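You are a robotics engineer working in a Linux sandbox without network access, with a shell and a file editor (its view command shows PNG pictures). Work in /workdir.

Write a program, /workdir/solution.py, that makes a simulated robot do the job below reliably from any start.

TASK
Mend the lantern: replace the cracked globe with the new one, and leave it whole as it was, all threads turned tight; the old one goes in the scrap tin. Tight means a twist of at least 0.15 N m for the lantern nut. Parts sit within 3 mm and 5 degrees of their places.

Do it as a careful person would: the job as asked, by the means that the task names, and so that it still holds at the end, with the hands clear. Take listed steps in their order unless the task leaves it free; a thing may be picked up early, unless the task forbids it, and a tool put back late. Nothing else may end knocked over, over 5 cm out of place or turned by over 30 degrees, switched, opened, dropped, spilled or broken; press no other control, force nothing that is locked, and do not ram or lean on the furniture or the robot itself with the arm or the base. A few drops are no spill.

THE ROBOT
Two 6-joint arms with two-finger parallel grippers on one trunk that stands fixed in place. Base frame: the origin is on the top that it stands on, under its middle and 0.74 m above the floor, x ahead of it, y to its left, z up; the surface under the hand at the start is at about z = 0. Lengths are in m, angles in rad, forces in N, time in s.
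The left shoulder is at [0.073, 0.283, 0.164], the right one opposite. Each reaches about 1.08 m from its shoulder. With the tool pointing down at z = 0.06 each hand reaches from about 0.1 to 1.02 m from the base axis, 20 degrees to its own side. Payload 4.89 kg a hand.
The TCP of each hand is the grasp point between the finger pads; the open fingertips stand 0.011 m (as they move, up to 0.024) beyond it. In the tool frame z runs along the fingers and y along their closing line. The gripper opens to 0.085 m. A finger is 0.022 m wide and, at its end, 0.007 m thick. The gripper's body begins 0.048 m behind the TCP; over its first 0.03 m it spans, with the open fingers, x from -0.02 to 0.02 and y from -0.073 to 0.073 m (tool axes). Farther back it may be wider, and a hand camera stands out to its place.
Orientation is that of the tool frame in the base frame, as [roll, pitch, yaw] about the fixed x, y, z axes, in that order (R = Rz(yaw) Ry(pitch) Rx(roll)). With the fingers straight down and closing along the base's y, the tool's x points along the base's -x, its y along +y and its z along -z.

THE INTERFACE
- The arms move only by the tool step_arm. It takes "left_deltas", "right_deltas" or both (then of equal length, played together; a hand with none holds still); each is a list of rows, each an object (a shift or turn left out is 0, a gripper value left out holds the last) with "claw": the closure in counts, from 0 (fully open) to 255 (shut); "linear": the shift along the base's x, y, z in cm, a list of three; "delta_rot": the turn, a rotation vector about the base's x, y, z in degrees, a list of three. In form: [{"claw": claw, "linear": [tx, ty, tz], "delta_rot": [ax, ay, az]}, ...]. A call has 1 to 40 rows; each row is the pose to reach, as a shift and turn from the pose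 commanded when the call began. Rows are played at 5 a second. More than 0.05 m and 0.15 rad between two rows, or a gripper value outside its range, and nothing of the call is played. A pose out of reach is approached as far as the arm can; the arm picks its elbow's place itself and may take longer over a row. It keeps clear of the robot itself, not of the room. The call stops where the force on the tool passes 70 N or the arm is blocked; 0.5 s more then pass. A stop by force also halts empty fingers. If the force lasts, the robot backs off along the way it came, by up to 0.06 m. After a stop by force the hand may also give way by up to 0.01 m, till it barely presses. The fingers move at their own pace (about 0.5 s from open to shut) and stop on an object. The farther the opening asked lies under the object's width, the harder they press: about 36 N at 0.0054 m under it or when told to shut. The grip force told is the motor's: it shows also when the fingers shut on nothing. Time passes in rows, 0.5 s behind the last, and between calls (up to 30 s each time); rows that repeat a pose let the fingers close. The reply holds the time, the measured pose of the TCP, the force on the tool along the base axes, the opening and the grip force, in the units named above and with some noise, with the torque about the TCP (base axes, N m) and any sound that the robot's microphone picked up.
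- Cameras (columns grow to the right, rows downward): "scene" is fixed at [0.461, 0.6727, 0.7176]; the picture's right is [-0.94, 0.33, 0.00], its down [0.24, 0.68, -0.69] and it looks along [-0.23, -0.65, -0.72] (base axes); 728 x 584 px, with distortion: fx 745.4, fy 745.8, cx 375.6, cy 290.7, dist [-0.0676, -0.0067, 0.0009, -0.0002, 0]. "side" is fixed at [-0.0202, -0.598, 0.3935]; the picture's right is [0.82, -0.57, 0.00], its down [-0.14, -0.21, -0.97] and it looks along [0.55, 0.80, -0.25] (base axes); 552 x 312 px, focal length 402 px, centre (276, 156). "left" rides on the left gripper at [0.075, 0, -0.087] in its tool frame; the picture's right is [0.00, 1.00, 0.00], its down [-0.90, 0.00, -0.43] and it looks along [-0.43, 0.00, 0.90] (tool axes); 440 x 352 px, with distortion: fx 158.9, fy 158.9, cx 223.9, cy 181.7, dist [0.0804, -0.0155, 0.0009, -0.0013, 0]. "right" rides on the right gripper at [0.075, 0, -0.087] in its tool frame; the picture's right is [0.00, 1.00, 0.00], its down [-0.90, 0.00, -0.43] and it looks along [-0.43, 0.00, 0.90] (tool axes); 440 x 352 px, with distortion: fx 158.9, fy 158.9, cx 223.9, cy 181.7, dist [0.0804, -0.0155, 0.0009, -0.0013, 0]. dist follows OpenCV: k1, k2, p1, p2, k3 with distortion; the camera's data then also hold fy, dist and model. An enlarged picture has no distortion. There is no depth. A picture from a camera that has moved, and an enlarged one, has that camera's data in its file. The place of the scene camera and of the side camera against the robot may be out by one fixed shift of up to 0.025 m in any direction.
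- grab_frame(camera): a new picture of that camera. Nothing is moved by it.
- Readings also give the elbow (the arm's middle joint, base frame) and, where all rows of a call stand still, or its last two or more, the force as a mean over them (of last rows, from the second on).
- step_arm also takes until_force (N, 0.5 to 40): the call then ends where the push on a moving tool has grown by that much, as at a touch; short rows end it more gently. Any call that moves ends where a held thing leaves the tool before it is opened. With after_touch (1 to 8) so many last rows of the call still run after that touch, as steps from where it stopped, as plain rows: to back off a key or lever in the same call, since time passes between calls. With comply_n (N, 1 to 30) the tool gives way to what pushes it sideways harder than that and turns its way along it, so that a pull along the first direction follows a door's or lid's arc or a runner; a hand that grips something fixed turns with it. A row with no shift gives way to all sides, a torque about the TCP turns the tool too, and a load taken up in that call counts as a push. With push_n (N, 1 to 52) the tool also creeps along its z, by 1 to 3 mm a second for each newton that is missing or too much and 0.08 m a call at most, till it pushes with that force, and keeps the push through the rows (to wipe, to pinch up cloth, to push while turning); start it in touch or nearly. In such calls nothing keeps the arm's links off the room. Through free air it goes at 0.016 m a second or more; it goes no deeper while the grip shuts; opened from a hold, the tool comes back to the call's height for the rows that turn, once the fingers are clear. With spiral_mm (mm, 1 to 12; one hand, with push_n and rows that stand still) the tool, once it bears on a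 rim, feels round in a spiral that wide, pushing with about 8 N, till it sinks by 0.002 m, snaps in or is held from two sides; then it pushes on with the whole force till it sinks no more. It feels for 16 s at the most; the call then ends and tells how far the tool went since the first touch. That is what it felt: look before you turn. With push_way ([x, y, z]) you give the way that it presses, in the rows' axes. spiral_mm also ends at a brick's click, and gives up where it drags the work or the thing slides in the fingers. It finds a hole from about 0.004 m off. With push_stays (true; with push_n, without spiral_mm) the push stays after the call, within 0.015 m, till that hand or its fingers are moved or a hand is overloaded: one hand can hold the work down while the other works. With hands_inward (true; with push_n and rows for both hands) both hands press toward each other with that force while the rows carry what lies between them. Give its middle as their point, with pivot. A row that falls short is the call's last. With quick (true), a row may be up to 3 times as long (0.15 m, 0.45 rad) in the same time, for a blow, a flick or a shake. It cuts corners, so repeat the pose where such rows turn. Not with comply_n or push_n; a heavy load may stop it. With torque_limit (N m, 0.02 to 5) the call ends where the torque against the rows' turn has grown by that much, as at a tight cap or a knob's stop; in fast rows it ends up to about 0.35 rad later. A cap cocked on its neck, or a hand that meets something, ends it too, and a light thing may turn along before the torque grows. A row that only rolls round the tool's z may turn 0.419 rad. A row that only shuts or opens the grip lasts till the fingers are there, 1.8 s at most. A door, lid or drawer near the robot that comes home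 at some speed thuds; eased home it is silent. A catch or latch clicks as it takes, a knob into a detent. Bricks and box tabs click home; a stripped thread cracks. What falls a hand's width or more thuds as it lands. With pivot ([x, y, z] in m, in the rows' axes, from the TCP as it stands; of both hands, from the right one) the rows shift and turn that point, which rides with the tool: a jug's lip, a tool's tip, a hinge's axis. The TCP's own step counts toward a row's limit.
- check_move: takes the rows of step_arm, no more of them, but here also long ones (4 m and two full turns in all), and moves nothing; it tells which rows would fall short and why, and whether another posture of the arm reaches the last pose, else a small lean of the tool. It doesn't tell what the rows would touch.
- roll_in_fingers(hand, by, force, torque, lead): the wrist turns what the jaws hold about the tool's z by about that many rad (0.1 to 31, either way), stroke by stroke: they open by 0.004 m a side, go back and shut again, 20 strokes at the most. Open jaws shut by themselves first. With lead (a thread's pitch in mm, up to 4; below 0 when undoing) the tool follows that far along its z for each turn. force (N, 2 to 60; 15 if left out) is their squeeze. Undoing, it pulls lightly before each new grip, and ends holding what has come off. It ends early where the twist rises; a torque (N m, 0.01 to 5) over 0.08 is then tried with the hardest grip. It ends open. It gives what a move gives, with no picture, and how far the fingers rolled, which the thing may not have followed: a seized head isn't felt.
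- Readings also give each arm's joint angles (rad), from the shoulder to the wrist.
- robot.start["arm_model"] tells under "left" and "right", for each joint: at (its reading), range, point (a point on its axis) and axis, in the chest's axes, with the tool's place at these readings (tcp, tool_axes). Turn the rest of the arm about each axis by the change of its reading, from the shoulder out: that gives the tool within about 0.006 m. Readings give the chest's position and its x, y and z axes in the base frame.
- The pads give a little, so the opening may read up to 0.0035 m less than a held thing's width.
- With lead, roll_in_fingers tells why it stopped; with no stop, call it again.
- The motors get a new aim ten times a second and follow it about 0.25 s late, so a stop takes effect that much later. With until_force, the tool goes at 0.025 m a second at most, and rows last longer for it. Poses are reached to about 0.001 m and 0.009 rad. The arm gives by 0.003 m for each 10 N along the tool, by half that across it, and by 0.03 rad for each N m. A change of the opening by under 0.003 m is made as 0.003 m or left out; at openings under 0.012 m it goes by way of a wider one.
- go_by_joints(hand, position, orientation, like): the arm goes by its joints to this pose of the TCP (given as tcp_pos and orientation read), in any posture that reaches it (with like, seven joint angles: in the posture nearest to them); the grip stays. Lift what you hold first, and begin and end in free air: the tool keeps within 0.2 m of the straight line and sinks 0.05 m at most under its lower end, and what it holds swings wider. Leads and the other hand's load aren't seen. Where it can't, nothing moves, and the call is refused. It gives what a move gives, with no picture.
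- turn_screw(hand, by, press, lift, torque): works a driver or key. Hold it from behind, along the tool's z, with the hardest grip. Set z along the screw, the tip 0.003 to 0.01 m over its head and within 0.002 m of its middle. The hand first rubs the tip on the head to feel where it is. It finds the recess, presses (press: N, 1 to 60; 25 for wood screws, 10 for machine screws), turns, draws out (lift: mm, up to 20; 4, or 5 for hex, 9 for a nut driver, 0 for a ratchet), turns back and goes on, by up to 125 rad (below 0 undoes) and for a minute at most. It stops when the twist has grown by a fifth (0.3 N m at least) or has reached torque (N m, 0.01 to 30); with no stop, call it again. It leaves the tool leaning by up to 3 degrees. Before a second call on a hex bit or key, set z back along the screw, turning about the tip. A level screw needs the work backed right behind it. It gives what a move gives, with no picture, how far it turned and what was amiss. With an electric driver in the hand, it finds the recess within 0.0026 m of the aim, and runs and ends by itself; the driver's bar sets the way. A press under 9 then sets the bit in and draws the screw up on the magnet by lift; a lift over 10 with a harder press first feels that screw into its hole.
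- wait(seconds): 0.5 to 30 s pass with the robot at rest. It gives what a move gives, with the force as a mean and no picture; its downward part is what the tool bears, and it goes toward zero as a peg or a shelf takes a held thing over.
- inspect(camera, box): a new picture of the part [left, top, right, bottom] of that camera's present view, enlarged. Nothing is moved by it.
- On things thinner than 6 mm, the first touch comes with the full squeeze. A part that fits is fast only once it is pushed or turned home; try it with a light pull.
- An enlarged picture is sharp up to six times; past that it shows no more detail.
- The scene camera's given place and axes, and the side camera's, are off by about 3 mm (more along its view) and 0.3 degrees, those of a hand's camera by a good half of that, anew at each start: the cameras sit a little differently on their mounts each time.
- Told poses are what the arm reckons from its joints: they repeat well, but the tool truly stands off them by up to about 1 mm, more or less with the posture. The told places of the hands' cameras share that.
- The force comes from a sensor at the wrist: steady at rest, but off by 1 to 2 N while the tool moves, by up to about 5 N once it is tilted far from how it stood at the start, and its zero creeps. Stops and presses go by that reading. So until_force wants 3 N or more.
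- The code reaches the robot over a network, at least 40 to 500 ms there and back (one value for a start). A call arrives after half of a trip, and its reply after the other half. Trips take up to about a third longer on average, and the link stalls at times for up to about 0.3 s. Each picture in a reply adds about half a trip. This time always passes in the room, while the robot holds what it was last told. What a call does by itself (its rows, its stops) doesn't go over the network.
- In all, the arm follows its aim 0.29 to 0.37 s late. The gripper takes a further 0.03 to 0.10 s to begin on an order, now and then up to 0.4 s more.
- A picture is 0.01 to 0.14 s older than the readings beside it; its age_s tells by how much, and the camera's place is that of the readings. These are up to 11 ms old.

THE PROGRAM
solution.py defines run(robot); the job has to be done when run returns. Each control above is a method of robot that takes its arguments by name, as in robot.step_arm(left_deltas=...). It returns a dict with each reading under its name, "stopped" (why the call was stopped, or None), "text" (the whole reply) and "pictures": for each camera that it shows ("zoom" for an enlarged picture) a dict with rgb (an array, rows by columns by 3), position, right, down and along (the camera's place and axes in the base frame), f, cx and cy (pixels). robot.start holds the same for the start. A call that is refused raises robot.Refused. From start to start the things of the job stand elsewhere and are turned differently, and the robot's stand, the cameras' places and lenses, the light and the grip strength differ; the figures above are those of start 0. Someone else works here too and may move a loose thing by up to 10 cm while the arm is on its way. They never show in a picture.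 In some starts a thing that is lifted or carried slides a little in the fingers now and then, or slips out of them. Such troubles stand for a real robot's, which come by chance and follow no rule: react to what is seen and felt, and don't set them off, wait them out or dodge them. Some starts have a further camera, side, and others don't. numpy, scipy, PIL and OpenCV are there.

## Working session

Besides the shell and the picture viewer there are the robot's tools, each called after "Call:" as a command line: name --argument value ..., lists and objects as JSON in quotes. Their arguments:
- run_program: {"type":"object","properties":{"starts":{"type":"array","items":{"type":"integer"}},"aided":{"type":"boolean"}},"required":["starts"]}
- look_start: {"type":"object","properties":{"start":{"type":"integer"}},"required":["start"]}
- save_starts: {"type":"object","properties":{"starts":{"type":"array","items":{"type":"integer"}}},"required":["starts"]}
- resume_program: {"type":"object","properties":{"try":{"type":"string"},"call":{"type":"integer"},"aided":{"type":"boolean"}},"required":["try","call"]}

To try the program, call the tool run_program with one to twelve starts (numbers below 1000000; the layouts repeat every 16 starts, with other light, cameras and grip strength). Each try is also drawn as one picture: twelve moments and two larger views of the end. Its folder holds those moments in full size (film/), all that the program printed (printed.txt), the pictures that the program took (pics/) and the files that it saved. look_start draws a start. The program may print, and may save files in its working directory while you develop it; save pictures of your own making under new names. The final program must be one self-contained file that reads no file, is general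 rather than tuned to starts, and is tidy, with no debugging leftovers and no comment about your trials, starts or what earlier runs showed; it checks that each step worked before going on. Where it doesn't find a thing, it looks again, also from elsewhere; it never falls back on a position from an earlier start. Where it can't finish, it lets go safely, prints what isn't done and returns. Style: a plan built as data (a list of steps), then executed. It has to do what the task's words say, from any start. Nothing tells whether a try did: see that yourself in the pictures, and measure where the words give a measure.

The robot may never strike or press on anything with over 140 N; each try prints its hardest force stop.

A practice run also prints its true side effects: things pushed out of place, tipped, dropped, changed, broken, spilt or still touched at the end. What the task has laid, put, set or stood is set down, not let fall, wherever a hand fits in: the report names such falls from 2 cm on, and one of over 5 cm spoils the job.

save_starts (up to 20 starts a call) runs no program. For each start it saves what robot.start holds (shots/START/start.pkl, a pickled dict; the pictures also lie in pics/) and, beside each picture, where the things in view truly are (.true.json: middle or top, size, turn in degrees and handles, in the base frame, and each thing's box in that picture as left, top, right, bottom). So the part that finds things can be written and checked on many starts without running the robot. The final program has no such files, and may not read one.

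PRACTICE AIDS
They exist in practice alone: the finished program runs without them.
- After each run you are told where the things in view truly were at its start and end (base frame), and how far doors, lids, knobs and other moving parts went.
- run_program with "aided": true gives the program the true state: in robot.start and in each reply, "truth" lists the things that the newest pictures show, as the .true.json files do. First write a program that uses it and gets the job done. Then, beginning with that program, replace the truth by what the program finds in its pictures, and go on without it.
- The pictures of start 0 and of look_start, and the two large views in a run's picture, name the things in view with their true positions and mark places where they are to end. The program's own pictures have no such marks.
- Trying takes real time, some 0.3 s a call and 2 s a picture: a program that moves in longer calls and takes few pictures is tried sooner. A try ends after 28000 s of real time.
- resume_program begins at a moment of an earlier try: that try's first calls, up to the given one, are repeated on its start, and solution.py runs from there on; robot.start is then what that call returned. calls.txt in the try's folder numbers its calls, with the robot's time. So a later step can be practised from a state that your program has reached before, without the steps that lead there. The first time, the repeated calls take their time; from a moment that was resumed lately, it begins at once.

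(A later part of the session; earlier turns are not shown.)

```bash
cd /workdir && cat build.sh && wc -l src/*.py && cat src/a_head.py src/b_vision.py
```

```text
#!/bin/sh
cd /workdir
cat src/a_head.py src/b_vision.py src/c_shapes.py src/d_hand.py src/e_job.py src/f_plan.py > final.py
if [ "$1" = final ]; then cp final.py solution.py; else cat final.py src/z_dev.py $1 > solution.py; fi
python3 -c "import solution" && rm -f log.txt; wc -l solution.py
   36 src/a_head.py
  222 src/b_vision.py
  144 src/c_shapes.py
  103 src/d_hand.py
  494 src/e_job.py
   39 src/f_plan.py
   68 src/z_dev.py
 1106 total
"""Mends the lantern with one hand and the camera on it.

The nuts and the hood come off and wait on the work board, the cracked globe goes into the scrap tin, the new
one onto the tank, and the hood and the nuts go back. PLAN, at the end, lists the steps. Lengths are in metres,
angles in degrees, forces in newtons and twists in newton metres.
"""
from dataclasses import dataclass, replace
from typing import Callable

import cv2
import numpy as np
from scipy.optimize import least_squares
from scipy.spatial.transform import Rotation

BOARD_TOP = 0.012
TIN_FLOOR = 0.016
TIN_RIM = 0.037
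ROD_SPAN = 0.048        # from the lantern's axis to each rod
ROD_TIP = 0.160
NUT_TIGHT = 0.163       # height of a nut's top when it is screwed home ...
NUT_LOOSE = 0.1695      # ... and when it rests on the start of the thread
HOOD_SEAT = 0.1476      # height of the top of the hood's plate
GLOBE_SEAT = 0.142      # height of the globe's upper rim
TIGHT = 0.15
TWIST = 0.24            # what the nuts are tightened to
CARRY_HEIGHT = 0.255    # with the hand here, all that it carries clears the lantern
SURVEY_HEIGHT = 0.38
WORK_AREA = ((0.36, 0.1), (0.36, 0.28), (0.36, -0.1), (0.28, 0.18), (0.44, 0.0))
FAINT_EDGE = 3.0
TRIES = 6


class Setback(Exception):
    """Something went otherwise than planned; the step may be tried again."""


# ---------------------------------------------------------------- geometry

UP = np.array([0.0, 0.0, 1.0])


def spin(yaw):
    """The turn by yaw degrees about the vertical."""
    return Rotation.from_euler("z", yaw, degrees=True)


def heading(vector):
    return float(np.degrees(np.arctan2(vector[1], vector[0])))


def wrap(angle, period=360.0):
    return (angle + period / 2) % period - period / 2


def at_height(point, z):
    return np.array([point[0], point[1], z])


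def flat_distance(a, b):
    return float(np.hypot(a[0] - b[0], a[1] - b[1]))


@dataclass
class Pose:
    """A frame: where its origin is and how it is turned."""
    position: np.ndarray
    rotation: Rotation

    def apply(self, points):
        return self.rotation.apply(points) + self.position

    def __mul__(self, other):
        return Pose(self.apply(other.position), self.rotation * other.rotation)

    def inverse(self):
        return Pose(-self.rotation.inv().apply(self.position), self.rotation.inv())

    def raised(self, height):
        return Pose(self.position + height * UP, self.rotation)

    @property
    def yaw(self):
        return heading(self.rotation.apply([1.0, 0.0, 0.0]))

    @property
    def tilt(self):
        return float(np.degrees(np.arccos(np.clip(self.rotation.apply(UP)[2], -1, 1))))


def upright(position, yaw=0.0):
    return Pose(np.array(position, float), spin(yaw))


def circle(radius, z, count, x=0.0, first=0.0, last=360.0):
    """Points along a level circle or arc, as rows of point and tangent."""
    angle = np.radians(first + (last - first) * (np.arange(count) + 0.5) / count)
    cos, sin = np.cos(angle), np.sin(angle)
    return np.column_stack([x + radius * cos, radius * sin, np.full(count, z), -sin, cos, np.zeros(count)])


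def line(start, end, count):
    """Points along a straight edge, as rows of point and tangent."""
    start, end = np.array(start, float), np.array(end, float)
    along = (np.arange(count)[:, None] + 0.5) / count
    tangent = (end - start) / np.linalg.norm(end - start)
    return np.hstack([start + along * (end - start), np.tile(tangent, (count, 1))])


def flanks(radius, low, high, eye, count):
    """The two edges that a thin upright cylinder shows to the eye."""
    feet = [spin(heading(eye) + aside).apply([radius, 0.0, 0.0]) for aside in (-90, 90)]
    return np.vstack([line(foot + low * UP, foot + high * UP, count) for foot in feet])


def moved(edges, pose):
    return np.hstack([pose.apply(edges[:, :3]), pose.rotation.apply(edges[:, 3:])])


def in_batches(positions):
    return np.array_split(positions, len(positions) // 2000 + 1)


# ---------------------------------------------------------------- seeing

class View:
    """An undistorted picture and the place of the camera that took it."""

    def __init__(self, picture, mount_error):
        self.picture = picture
        self.f, self.centre = picture["f"], np.array([picture["cx"], picture["cy"]])
        self.colour = cv2.GaussianBlur(picture["rgb"].astype(np.float32), (0, 0), 0.9)
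        gx = cv2.Sobel(self.colour, -1, 1, 0, scale=0.125)
        gy = cv2.Sobel(self.colour, -1, 0, 1, scale=0.125)
        xx, xy, yy = (gx * gx).sum(2), (gx * gy).sum(2), (gy * gy).sum(2)
        self.direction = np.dstack([xx - yy, 2 * xy]) / (xx + yy + FAINT_EDGE ** 2)[..., None]
        self.remount(mount_error)

    def remount(self, mount_error):
        """Corrects the told place of the camera by a shift and a turn in the camera's own axes."""
        told = np.column_stack([self.picture[axis] for axis in ("right", "down", "along")])
        self.mount_error = mount_error
        self.position = self.picture["position"] + told @ mount_error[:3]
        self.axes = told @ Rotation.from_rotvec(mount_error[3:]).as_matrix()

    def shrunk(self, factor):
        """The same view with pixels that many times as large."""
        if factor <= 1.2:
            return self
        rgb = cv2.resize(self.picture["rgb"], None, fx=1 / factor, fy=1 / factor, interpolation=cv2.INTER_AREA)
        cx, cy = (self.centre + 0.5) / factor - 0.5
        return View({**self.picture, "rgb": rgb, "f": self.f / factor, "cx": cx, "cy": cy}, self.mount_error)

    def project(self, points):
        local = (points - self.position) @ self.axes
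        return self.centre + self.f * local[..., :2] / np.maximum(local[..., 2:], 1e-3)

    def ray(self, pixels):
        flat = (np.asarray(pixels, float) - self.centre) / self.f
        return np.concatenate([flat, np.ones_like(flat[..., :1])], -1) @ self.axes.T

    def on_level(self, pixels, z):
        ray = self.ray(pixels)
        return self.position + ray * (z - self.position[2]) / np.minimum(ray[..., 2:], -1e-3)

    def pixel_size(self, point):
        return float((point - self.position) @ self.axes[:, 2] / self.f)

    def shows(self, pixels):
        height, width = self.colour.shape[:2]
        return (pixels[..., 0] > 1) & (pixels[..., 0] < width - 2) & (pixels[..., 1] > 1) & (pixels[..., 1] < height - 2)

    @staticmethod
    def sample(image, pixels, border=cv2.BORDER_CONSTANT):
        return cv2.remap(image, np.clip(pixels, -9, 9999).astype(np.float32), None, cv2.INTER_LINEAR, borderMode=border)

    def tinted(self, patch, tint, positions):
        """The share of the patch's points that show the tint, for each position."""
        return np.concatenate([tint(*np.moveaxis(self.sample(self.colour, self.project(batch[:, None] + patch)), -1, 0))
                               for batch in in_batches(positions)]).mean(1)

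    def outline(self, points, tangents):
        """The pixels of edge points, and the picture's unit vectors across the edge there."""
        pixels = self.project(points)
        along = self.project(points + 1e-4 * tangents) - pixels
        along /= np.linalg.norm(along, axis=-1, keepdims=True) + 1e-9
        return pixels, np.stack([along[..., 1], -along[..., 0]], -1)

    def parallel(self, pixels, across):
        """1 where the picture has a clear edge square to across, -1 where it has one along it, 0 where it has none."""
        seen, x, y = self.sample(self.direction, pixels), across[..., 0], across[..., 1]
        return seen[..., 0] * (x * x - y * y) + seen[..., 1] * 2 * x * y

    def agreement(self, edges, rotation, positions):
        """How well the picture's edges run along the given ones, from -1 to 1, for each position."""
        points, tangents = rotation.apply(edges[:, :3]), rotation.apply(edges[:, 3:])
        return np.concatenate([self.parallel(*self.outline(batch[:, None] + points, tangents)).mean(1)
                               for batch in in_batches(positions)])

    def edge_offsets(self, pixels, across, reach):
        """For each pixel, how far across the nearest clear edge lies, and how much to trust it."""
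        steps = np.arange(-reach - 1, reach + 1.01, 0.5)
        profile = self.sample(self.colour, pixels[:, None] + steps[:, None] * across[:, None], cv2.BORDER_REPLICATE)
        slope, steps = np.linalg.norm(profile[:, 2:] - profile[:, :-2], axis=2), steps[1:-1]
        before, here, after = slope[:, :-2], slope[:, 1:-1], slope[:, 2:]
        merit = np.sqrt(here) * np.exp(-0.5 * (steps[1:-1] / reach) ** 2) * (here >= before) * (here > after)
        row, peak = np.arange(len(pixels)), merit.argmax(1)
        before, here, after = before[row, peak], here[row, peak], after[row, peak]
        offsets = steps[1:-1][peak] + 0.25 * (after - before) / np.maximum(2 * here - before - after, 1e-6)
        found = (merit[row, peak] > 0) & self.shows(pixels)
        return np.where(found, offsets, 0.0), found * here ** 2 / (here ** 2 + FAINT_EDGE ** 2)


def fit_edges(view, edges, guess, freedom, prior, axes=Rotation.identity()):
    """Moves a shape from a guess till its edges lie on the picture's; returns its pose and the share that fits.

    freedom holds how far it may be from the prior pose: three shifts (m) and three turns (degrees) in the axes.
    """
    scale = np.array(freedom, float) * [1, 1, 1, np.pi / 180, np.pi / 180, np.pi / 180] + 1e-9

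    def posed(change):
        turn = Rotation.from_rotvec(axes.apply(change[3:] * scale[3:]))
        return Pose(prior.position + axes.apply(change[:3] * scale[:3]), turn * prior.rotation)

    away = np.concatenate([axes.inv().apply(guess.position - prior.position),
                           axes.inv().apply((guess.rotation * prior.rotation.inv()).as_rotvec())])
    change = np.where(np.array(freedom) > 0, away / scale, 0.0)
    slack = max(0.6, 0.0002 / view.pixel_size(guess.position))
    for reach in (4.0, 3.0, 3.0, 2.0, 2.0, 2.0, 2.0):
        pose = posed(change)
        pixels, across = view.outline(pose.apply(edges[:, :3]), pose.rotation.apply(edges[:, 3:]))
        offsets, trust = view.edge_offsets(pixels, across, reach + round(slack - 0.6))
        slopes = np.column_stack([((view.project(posed(change + 0.01 * unit).apply(edges[:, :3])) - pixels) * across).sum(1)
                                  for unit in np.eye(6)]) / 0.01
        step = np.zeros(6)
        for _ in range(4):
            weight = trust / (1 + ((offsets - slopes @ step) / (slack * reach / 2)) ** 2) ** 2 / slack ** 2
            step = np.linalg.solve(slopes.T @ (weight[:, None] * slopes) + np.eye(6),
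                                   slopes.T @ (weight * offsets) - change)
        change = change + step
    close = np.exp(-0.5 * ((offsets - slopes @ step) / (1.5 * slack)) ** 2)
    parallel = np.maximum(view.parallel(pixels[None] + offsets[:, None] * across, across)[0], 0)
    return posed(change), float((close * parallel * (trust > 0)).mean())


def level_grid(centre, radius, step):
    ticks = np.arange(-radius, radius + step / 2, step)
    x, y = np.meshgrid(ticks, ticks)
    inside = np.hypot(x, y) <= radius + step / 2
    return centre + np.column_stack([x[inside], y[inside], np.zeros(inside.sum())])


def best_apart(positions, scores, count, apart):
    """Indices of the highest scores whose positions lie apart from each other."""
    scores, chosen = scores.copy(), []
    while len(chosen) < count and scores.max() > 0:
        chosen.append(int(scores.argmax()))
        scores[np.linalg.norm(positions - positions[chosen[-1]], axis=1) < apart] = 0
    return chosen
```

```bash
cd /workdir && cat src/c_shapes.py
```

```text
# ---------------------------------------------------------------- the parts

def is_brass(red, green, blue):
    return (green - blue > 0.25 * green) & (green > 0.6 * red) & (red > 0.85 * green) & (red > 120)


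def is_red(red, green, blue):
    return (red > 1.35 * green) & (red - green > 2.5 * (green - blue))


def is_pale(red, green, blue):
    return (np.minimum(red, blue) > 0.72 * green) & (green > 0.8 * np.maximum(red, blue)) & (green > 100)


def is_anything(red, green, blue):
    return red + green + blue > 0


def nut_edges(eye):
    corners = circle(0.0145, 0.0, 12)[:, :3]
    return np.vstack([line(corners[k - 1], corners[k], 5) for k in range(12)] + [circle(0.0033, 0.0, 20)])


def hood_edges(eye):
    bend = np.degrees(np.arccos((0.033 - 0.012) / ROD_SPAN))
    normal = spin(bend).apply([1.0, 0.0, 0.0])
    sides = [line(0.033 * normal * mirror, ([ROD_SPAN, 0, 0] + 0.012 * normal) * mirror, 10)
             for mirror in ([1, 1, 1], [1, -1, 1])]
    half = np.vstack(sides + [circle(0.012, 0.0, 10, ROD_SPAN, -bend, bend), circle(0.0036, 0.0, 12, ROD_SPAN)])
    return np.vstack([half, moved(half, upright([0, 0, 0], 180)), circle(0.019, 0.0425, 40)])


def globe_edges(eye):
    return np.vstack([circle(0.027, 0.0, 48), circle(0.0235, 0.0, 48)])


def rod_edges(eye):
    away = heading(-eye)
    return np.vstack([circle(0.0021, 0.0, 16), circle(0.003, -0.0014, 8, 0.0, away - 70, away + 70),
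                      flanks(0.003, -0.011, -0.002, eye, 8)])


def tin_edges(eye):
    side = np.vstack([edge for bend in (0.012, 0.009) for edge in (
        line([0.057 + bend, -0.057, 0], [0.057 + bend, 0.057, 0], 10),
        moved(circle(bend, 0.0, 6, 0.0, 0, 90), upright([0.057, 0.057, 0])))])
    return np.vstack([moved(side, upright([0, 0, 0], yaw)) for yaw in (0, 90, 180, 270)])


def tank_edges(eye):
    rods = [circle(0.0055, 0.1436, 14, x) for x in (-ROD_SPAN, ROD_SPAN)]
    return np.vstack(rods + [circle(0.032, 0.062, 36), circle(0.0298, 0.062, 36), circle(0.009, 0.076, 20)])


@dataclass(frozen=True)
class Shape:
    """How a thing looks and what room it takes, in its own frame."""
    edges: Callable      # its edges as seen from a point
    patch: np.ndarray    # points on it ...
    tint: Callable       # ... and the test for their colour
    period: float        # the turn after which it looks the same, 0 if it is round
    size: float          # half its width
    grain: float         # the pixel size that is enough to find it
    likeness: float      # the least share of its edges that has to fit
    depth: float = 0.0   # from its origin down to its foot
    bulk: tuple = ()     # upright cylinders that enclose it: x, y, radius, top


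NUT = Shape(nut_edges, circle(0.009, 0.0, 8), is_brass, period=30, size=0.0145, grain=0.001, likeness=0.5,
            depth=0.016, bulk=((0, 0, 0.015, 0),))
HOOD = Shape(hood_edges, circle(0.012, 0.045, 8), is_red, period=180, size=0.06, grain=0.0012, likeness=0.4,
             depth=0.004, bulk=((0, 0, 0.033, 0.049), (-0.04, 0, 0.02, 0), (0.04, 0, 0.02, 0)))
GLOBE = Shape(globe_edges, circle(0.025, 0.0, 8), is_anything, period=0, size=0.027, grain=0.0008, likeness=0.52,
              depth=0.09, bulk=((0, 0, 0.027, 0),))
TIN = Shape(tin_edges, circle(0.055, -0.021, 12), is_pale, period=90, size=0.07, grain=0.0015, likeness=0.35,
            depth=0.025, bulk=((0, 0, 0.07, 0), *((x, y, 0.035, 0) for x in (-0.04, 0.04) for y in (-0.04, 0.04))))
TANK = Shape(tank_edges, circle(0.045, 0.052, 12), is_red, period=180, size=0.066, grain=0.0012, likeness=0.4,
             depth=-BOARD_TOP, bulk=((0, 0, 0.066, 0.062), (0, 0, 0.035, 0.196),
                                     (-ROD_SPAN, 0, 0.016, 0.17), (ROD_SPAN, 0, 0.016, 0.17)))
ROD = Shape(rod_edges, circle(0.0, 0.0, 1), is_anything, period=0, size=0.003, grain=0.0002, likeness=0.45)

ACROSS = (0.003, 0.003, 0, 0, 0)
ANY_HEIGHT = (0.003, 0.003, 0.004, 0, 0)


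def refine(view, shape, guess, freedom=ACROSS, **options):
    """Fits a shape near a guess, first coarsely; one that isn't round may also turn about its own axis."""
    edges = shape.edges(guess.inverse().apply(view.position))
    freedom = (*freedom, 5 if shape.period else 0)
    coarse = view.shrunk(shape.grain / view.pixel_size(guess.position))
    pose, _ = fit_edges(coarse, edges, guess, freedom, guess, **options)
    return fit_edges(view, edges, pose, freedom, guess, **options)


def sightings(view, shape, guess, radius, turn=180.0, allowed=None, count=5):
    """Poses level with a guess, within radius and turn of it, where the shape may be, each with its likeness."""
    coarse = view.shrunk(shape.grain / view.pixel_size(guess.position))
    step = 1.2 * coarse.pixel_size(guess.position)
    positions = level_grid(guess.position, radius, step)
    for test in (allowed, lambda points: coarse.shows(coarse.project(points)),
                 lambda points: coarse.tinted(shape.patch[:, :3], shape.tint, points) > 0.55):
        if test and len(positions):
            positions = positions[test(positions)]
    if not len(positions):
        return []
    yaw_step = np.degrees(1.5 * step / shape.size)
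    each_way = round(min(turn, shape.period / 2) / yaw_step)
    rotations = [spin(k * yaw_step) * guess.rotation for k in range(-each_way, each_way + 1)]
    edges = shape.edges(guess.inverse().apply(view.position))[::2]
    scores = np.array([coarse.agreement(edges, rotation, positions) for rotation in rotations])
    found = [refine(view, shape, Pose(positions[best], rotations[scores[:, best].argmax()]))
             for best in best_apart(positions, scores.max(0), count, 3 * step)]
    return sorted(found, key=lambda sighting: -sighting[1])


class Board:
    """The rectangle of the work board, found as the colour that lies round the lantern."""

    def __init__(self, views, lantern):
        ring = at_height(lantern, BOARD_TOP) + circle(0.08, 0.0, 60)[:, :3]
        wood = np.median(views[0].sample(views[0].colour, views[0].project(ring)[None])[0], axis=0)
        points = []
        for view in views:
            hue = view.colour / (view.colour.sum(2, keepdims=True) + 1)
            alike = (np.abs(hue - wood / wood.sum()).sum(2) < 0.07) & (view.colour.sum(2) > 0.5 * wood.sum())
            alike = cv2.morphologyEx(alike.astype(np.uint8), cv2.MORPH_OPEN, np.ones((5, 5), np.uint8))
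            _, labels, stats, _ = cv2.connectedComponentsWithStats(alike)
            large = np.flatnonzero(stats[:, cv2.CC_STAT_AREA] > 0.02 * alike.size)
            points.append(view.on_level(np.argwhere(np.isin(labels, large) & (alike > 0))[:, ::-1], BOARD_TOP))
        points = np.vstack(points)[:, :2]
        if not len(points):
            raise Setback("the work board isn't in sight")
        middle, sides, yaw = cv2.minAreaRect(points.astype(np.float32))
        self.pose = upright(at_height(middle, BOARD_TOP), wrap(yaw, 90))
        self.half = np.array(sides if abs(wrap(yaw, 180)) < 45 else sides[::-1]) / 2

    def inside_by(self, points):
        return (self.half - np.abs(self.pose.inverse().apply(points)[..., :2])).min(-1)

    def behind_by(self, points):
        """How far points lie behind the far edge, where the leaflet stands."""
        return self.pose.inverse().apply(points)[..., 0] - self.half[0]
```

```bash
cd /workdir && cat src/d_hand.py src/f_plan.py src/z_dev.py
```

```text
# ---------------------------------------------------------------- the hand

FINGERS_DOWN = Rotation.from_euler("y", 180, degrees=True)
FULL_OPENING = 0.085
LIGHT_TOUCH = 4.0


def claw(opening):
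    return int(round(255 * (1 - opening / FULL_OPENING)))


def hand_bulk(opening):
    """Upright cylinders that enclose the hand, in its frame: x, y, radius, bottom."""
    fingers = [(0, side * (opening / 2 + out), radius, bottom)
               for side in (-1, 1) for out, radius, bottom in ((0.004, 0.012, -0.024), (0.015, 0.02, 0.01))]
    return fingers + [(0, 0, 0.05, 0.045), (-0.082, 0, 0.032, 0.068), (0.045, 0, 0.035, 0.09)]


class Hand:
    """One arm with its gripper and camera. Its pose is upright when the fingers point down and close along y."""

    def __init__(self, robot, side):
        self.robot, self.side, self.reading = robot, side, robot.start
        self.lens = robot.start["pictures"][side]
        axes = np.column_stack([self.lens[axis] for axis in ("right", "down", "along")])
        self.camera = self.pose.inverse() * Pose(self.lens["position"], Rotation.from_matrix(axes))
        self.mount_error = np.zeros(6)

    def read(self, name):
        return self.reading[f"{self.side}_{name}"]

    @property
    def pose(self):
        return Pose(np.array(self.read("tcp_pos")), Rotation.from_euler("xyz", self.read("orientation")) * FINGERS_DOWN)

    def way_to(self, goal):
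        """The shift in cm and the turn in degrees that lead to a pose."""
        pose = self.pose
        return 100 * (goal.position - pose.position), (goal.rotation * pose.rotation.inv()).as_rotvec(degrees=True)

    def play(self, rows, **options):
        """Plays rows; tells whether a force or torque limit among the options ended them."""
        self.reading = self.robot.step_arm(**{f"{self.side}_deltas": rows}, **options)
        stopped = self.reading["stopped"]
        if stopped and (not options or "left the tool" in stopped):
            raise Setback(stopped.split(";")[0])
        return bool(stopped)

    def move(self, goal, pace=0.03, **options):
        shift, turn = self.way_to(goal)
        count = int(min(38, max(np.linalg.norm(shift) / (100 * pace), np.linalg.norm(turn) / 7))) + 1
        shares = [*np.arange(1, count + 1) / count, 1.0]
        return self.play([{"linear": list(share * shift), "delta_rot": list(share * turn)} for share in shares], **options)

    def feel(self, goal, pace=0.005):
        """Moves gently; tells whether it touched something on the way."""
        return self.move(goal, pace, until_force=LIGHT_TOUCH)

    def settle(self, goal):
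        """Corrects the last fractions of a millimetre."""
        for _ in range(4):
            shift, turn = self.way_to(goal)
            if np.linalg.norm(shift[:2]) < 0.03 and abs(shift[2]) < 0.07 and np.linalg.norm(turn) < 0.5:
                return
            self.move(goal)

    def rise(self, height=CARRY_HEIGHT):
        pose = self.pose
        if pose.position[2] < height - 0.002:
            self.move(Pose(at_height(pose.position, height), pose.rotation), pace=0.015)

    def travel(self, goal):
        """Goes over everything to a pose in free air."""
        if flat_distance(self.pose.position, goal.position) > 0.03 or np.linalg.norm(self.way_to(goal)[1]) > 20:
            self.rise()
            self.move(Pose(at_height(goal.position, max(CARRY_HEIGHT, goal.position[2])), goal.rotation))
        if np.linalg.norm(goal.position - self.pose.position) > 0.002:
            self.move(goal, pace=0.02)

    def reaches(self, goal):
        poses = (Pose(at_height(goal.position, CARRY_HEIGHT), goal.rotation), goal)
        rows = [{"linear": list(shift), "delta_rot": list(turn)} for shift, turn in map(self.way_to, poses)]
        return "hand would fall short" not in self.robot.check_move(**{f"{self.side}_deltas": rows})["text"]

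    def grip(self, opening):
        self.play([{"claw": claw(opening)}] * 2)

    def holds(self, width):
        return self.read("gripper_force") > 6 and abs(self.read("grip_width") - width) < 0.005

    def look(self, point, half):
        """An enlarged view of what lies within half of a point."""
        x, y, z = (self.pose * self.camera).inverse().apply(point)
        aside = np.array([x, y]) / max(z, 0.02)
        size = np.array(self.lens["rgb"].shape[1::-1])
        bulge = 1 + self.lens.get("dist", [0])[0] * min(aside @ aside, 2)
        middle = np.clip([self.lens["cx"], self.lens["cy"]] + self.lens["f"] * aside * bulge, 20, size - 20)
        reach = max(30, half * self.lens["f"] / max(z, 0.02)) * size / size[1]
        box = [*np.maximum(middle - reach, 0), *np.minimum(middle + reach, size)]
        reply = self.robot.inspect(camera=self.side, box=[int(edge) for edge in box])
        return View(reply["pictures"]["zoom"], self.mount_error)


# ---------------------------------------------------------------- the plan

@dataclass(frozen=True)
class Step:
    what: str
    action: Callable
    parts: tuple = ()


PLAN = [
    Step("find the things", Job.survey),
    Step("calibrate the hand's camera", Job.calibrate),
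    Step("unscrew the first nut", Job.unscrew, ("first nut",)),
    Step("put the first nut aside", Job.put_aside, ("first nut",)),
    Step("unscrew the second nut", Job.unscrew, ("second nut",)),
    Step("put the second nut aside", Job.put_aside, ("second nut",)),
    Step("put the hood aside", Job.put_aside, ("hood",)),
    Step("put the cracked globe in the tin", Job.discard, ("cracked globe",)),
    Step("seat the new globe", Job.fit, ("new globe",)),
    Step("put the hood back", Job.fit, ("hood",)),
    Step("set the first nut on its rod", Job.fit, ("first nut",)),
    Step("screw the first nut down", Job.screw_down, ("first nut",)),
    Step("set the second nut on its rod", Job.fit, ("second nut",)),
    Step("screw the second nut down", Job.screw_down, ("second nut",)),
    Step("tighten the first nut", Job.tighten, ("first nut",)),
    Step("tighten the second nut", Job.tighten, ("second nut",)),
    Step("take the hand away", Job.withdraw),
]


def run(robot):
    job = Job(robot)
    for number, step in enumerate(PLAN):
        if not job.carry_out(step):
            print("Not done: " + "; ".join(step.what for step in PLAN[number:]) + ".")
            return
    print("The lantern is mended.")


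# ================================================================ development wrapper (not part of the final file)
import pickle, sys, time, builtins, traceback
np.set_printoptions(precision=4, suppress=True, linewidth=200)
_log = open("log.txt", "w", buffering=1)
_state = {"truth": {}, "calls": 0, "job": None, "t": 0}
def _say(*a): builtins.print(f"[{_state['calls']:4d} {_state['t']:6.1f}]", *a, file=_log)
def print(*a):
    _say("PRINT", *a); builtins.print(f"[{_state['calls']}]", *a)
def _f(x):
    if isinstance(x, Pose): return f"({x.position} y{x.yaw:.1f} t{x.tilt:.1f})"
    if isinstance(x, Thing): return x.name
    if isinstance(x, (float, np.floating)): return f"{x:.4f}"
    if isinstance(x, (View,)) or callable(x): return "."
    if isinstance(x, tuple): return "(" + ",".join(map(_f, x)) + ")"
    return str(x)
class _Robot:
    def __init__(s, r): s.r = r; s.start = r.start; s.Refused = r.Refused
    def __getattr__(s, name):
        def call(**kw):
            out = getattr(s.r, name)(**kw); _state["calls"] += 1; _state["t"] = out.get("t", _state["t"])
            if name == "step_arm" and "left_deltas" in kw:
                opt = {k: v for k, v in kw.items() if "deltas" not in k}
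                extra = [x for x in out["text"].split("\n") if not x.startswith(("left", "right", "chest", "t:", "stopped"))]
                _say("   arm", len(kw["left_deltas"]), opt or "", out["left_tcp_pos"], "yaw %.1f" % Pose(0, Rotation.from_euler("xyz", out["left_orientation"]) * FINGERS_DOWN).yaw,
                     "F", out["left_wrist_force"], "Mz", out["left_moment"][2], "w", out["left_grip_width"], "g", out["left_gripper_force"], (out["stopped"] or "")[:90], extra or "")
            if name == "check_move": _say("   check", out["text"][:150])
            if name == "inspect":
                _state["pics"] = _state.get("pics", 0) + 1; _say("   picture", _state["pics"], kw["box"])
            for t in out.get("truth") or []:
                if "centre" in t and "yaw" in t and "tilt" in t and "foot_top_z" in t and t["name"] not in ("lantern leaflet",):
                    key = (t["name"], tuple(t["centre"]), t["yaw"], t["tilt"])
                    if key not in _state["truth"]: _state["truth"][key] = 1; _say("      TRUE", t["name"], t["centre"], "yaw", t["yaw"], "tilt", t["tilt"], t["foot_top_z"])
            return out
        return call
def _trace(cls, name, after=None):
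    fn = getattr(cls, name)
    def w(self, *a, **k):
        out = fn(self, *a, **k); _say(" ", name, *map(_f, a), "->", _f(out), after(self, *a) if after else ""); return out
    setattr(cls, name, w)
_trace(Job, "spot", lambda s, t, *a: _f(t.pose) + " " + str(_state.pop("q", "")))
_trace(Job, "check_grip", lambda s: _f(s.in_hand))
_trace(Job, "close_on", lambda s, p: _f(s.in_hand))
_trace(Job, "centre_on", lambda s, p, y: _f(p.pose))
for _n in ("parking_pose", "roomy_pose", "search", "confirm", "set_down"): _trace(Job, _n)
_sightings = sightings
def sightings(*a, **k):
    out = _sightings(*a, **k); _state["q"] = [round(q, 2) for _, q in out[:3]]; return out
_carry = Job.carry_out
def _carry_out(self, step):
    _say("STEP", step.what, "cpu %.0f" % time.process_time())
    pickle.dump(dict(calls=_state["calls"], mount=self.hand.mount_error, board=self.board and (self.board.pose.position, self.board.pose.yaw, self.board.half),
                     things={t.name: (t.place, t.pose and (t.pose.position, t.pose.rotation), t.seat and t.seat.position) for t in (self.lantern, self.tin, *self.parts.values())},
                     held=self.held and (self.held.name, self.in_hand.position, self.in_hand.rotation)), open(f"state_{PLAN.index(step):02d}.pkl", "wb"))
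    ok = _carry(self, step)
    if step.action.__name__ == "survey" and self.board: _say("  board", _f(self.board.pose), self.board.half, "globe", _f(self.parts["new globe"].pose), "tin", _f(self.tin.pose))
    if step.action.__name__ == "calibrate": _say("  mount", self.hand.mount_error * 1000, _f(self.lantern.pose))
    return ok
Job.carry_out = _carry_out
_least = least_squares
def least_squares(*a, **k):
    out = _least(*a, **k); _say("  residuals", np.round(out.fun, 1)); return out
_run = run
def run(robot):
    try: _run(_Robot(robot))
    except Exception: _say(traceback.format_exc()); raise
    builtins.print("sim time", _state["t"], "calls", _state["calls"], "pictures", _state.get("pics"), "cpu %.0f" % time.process_time())
```

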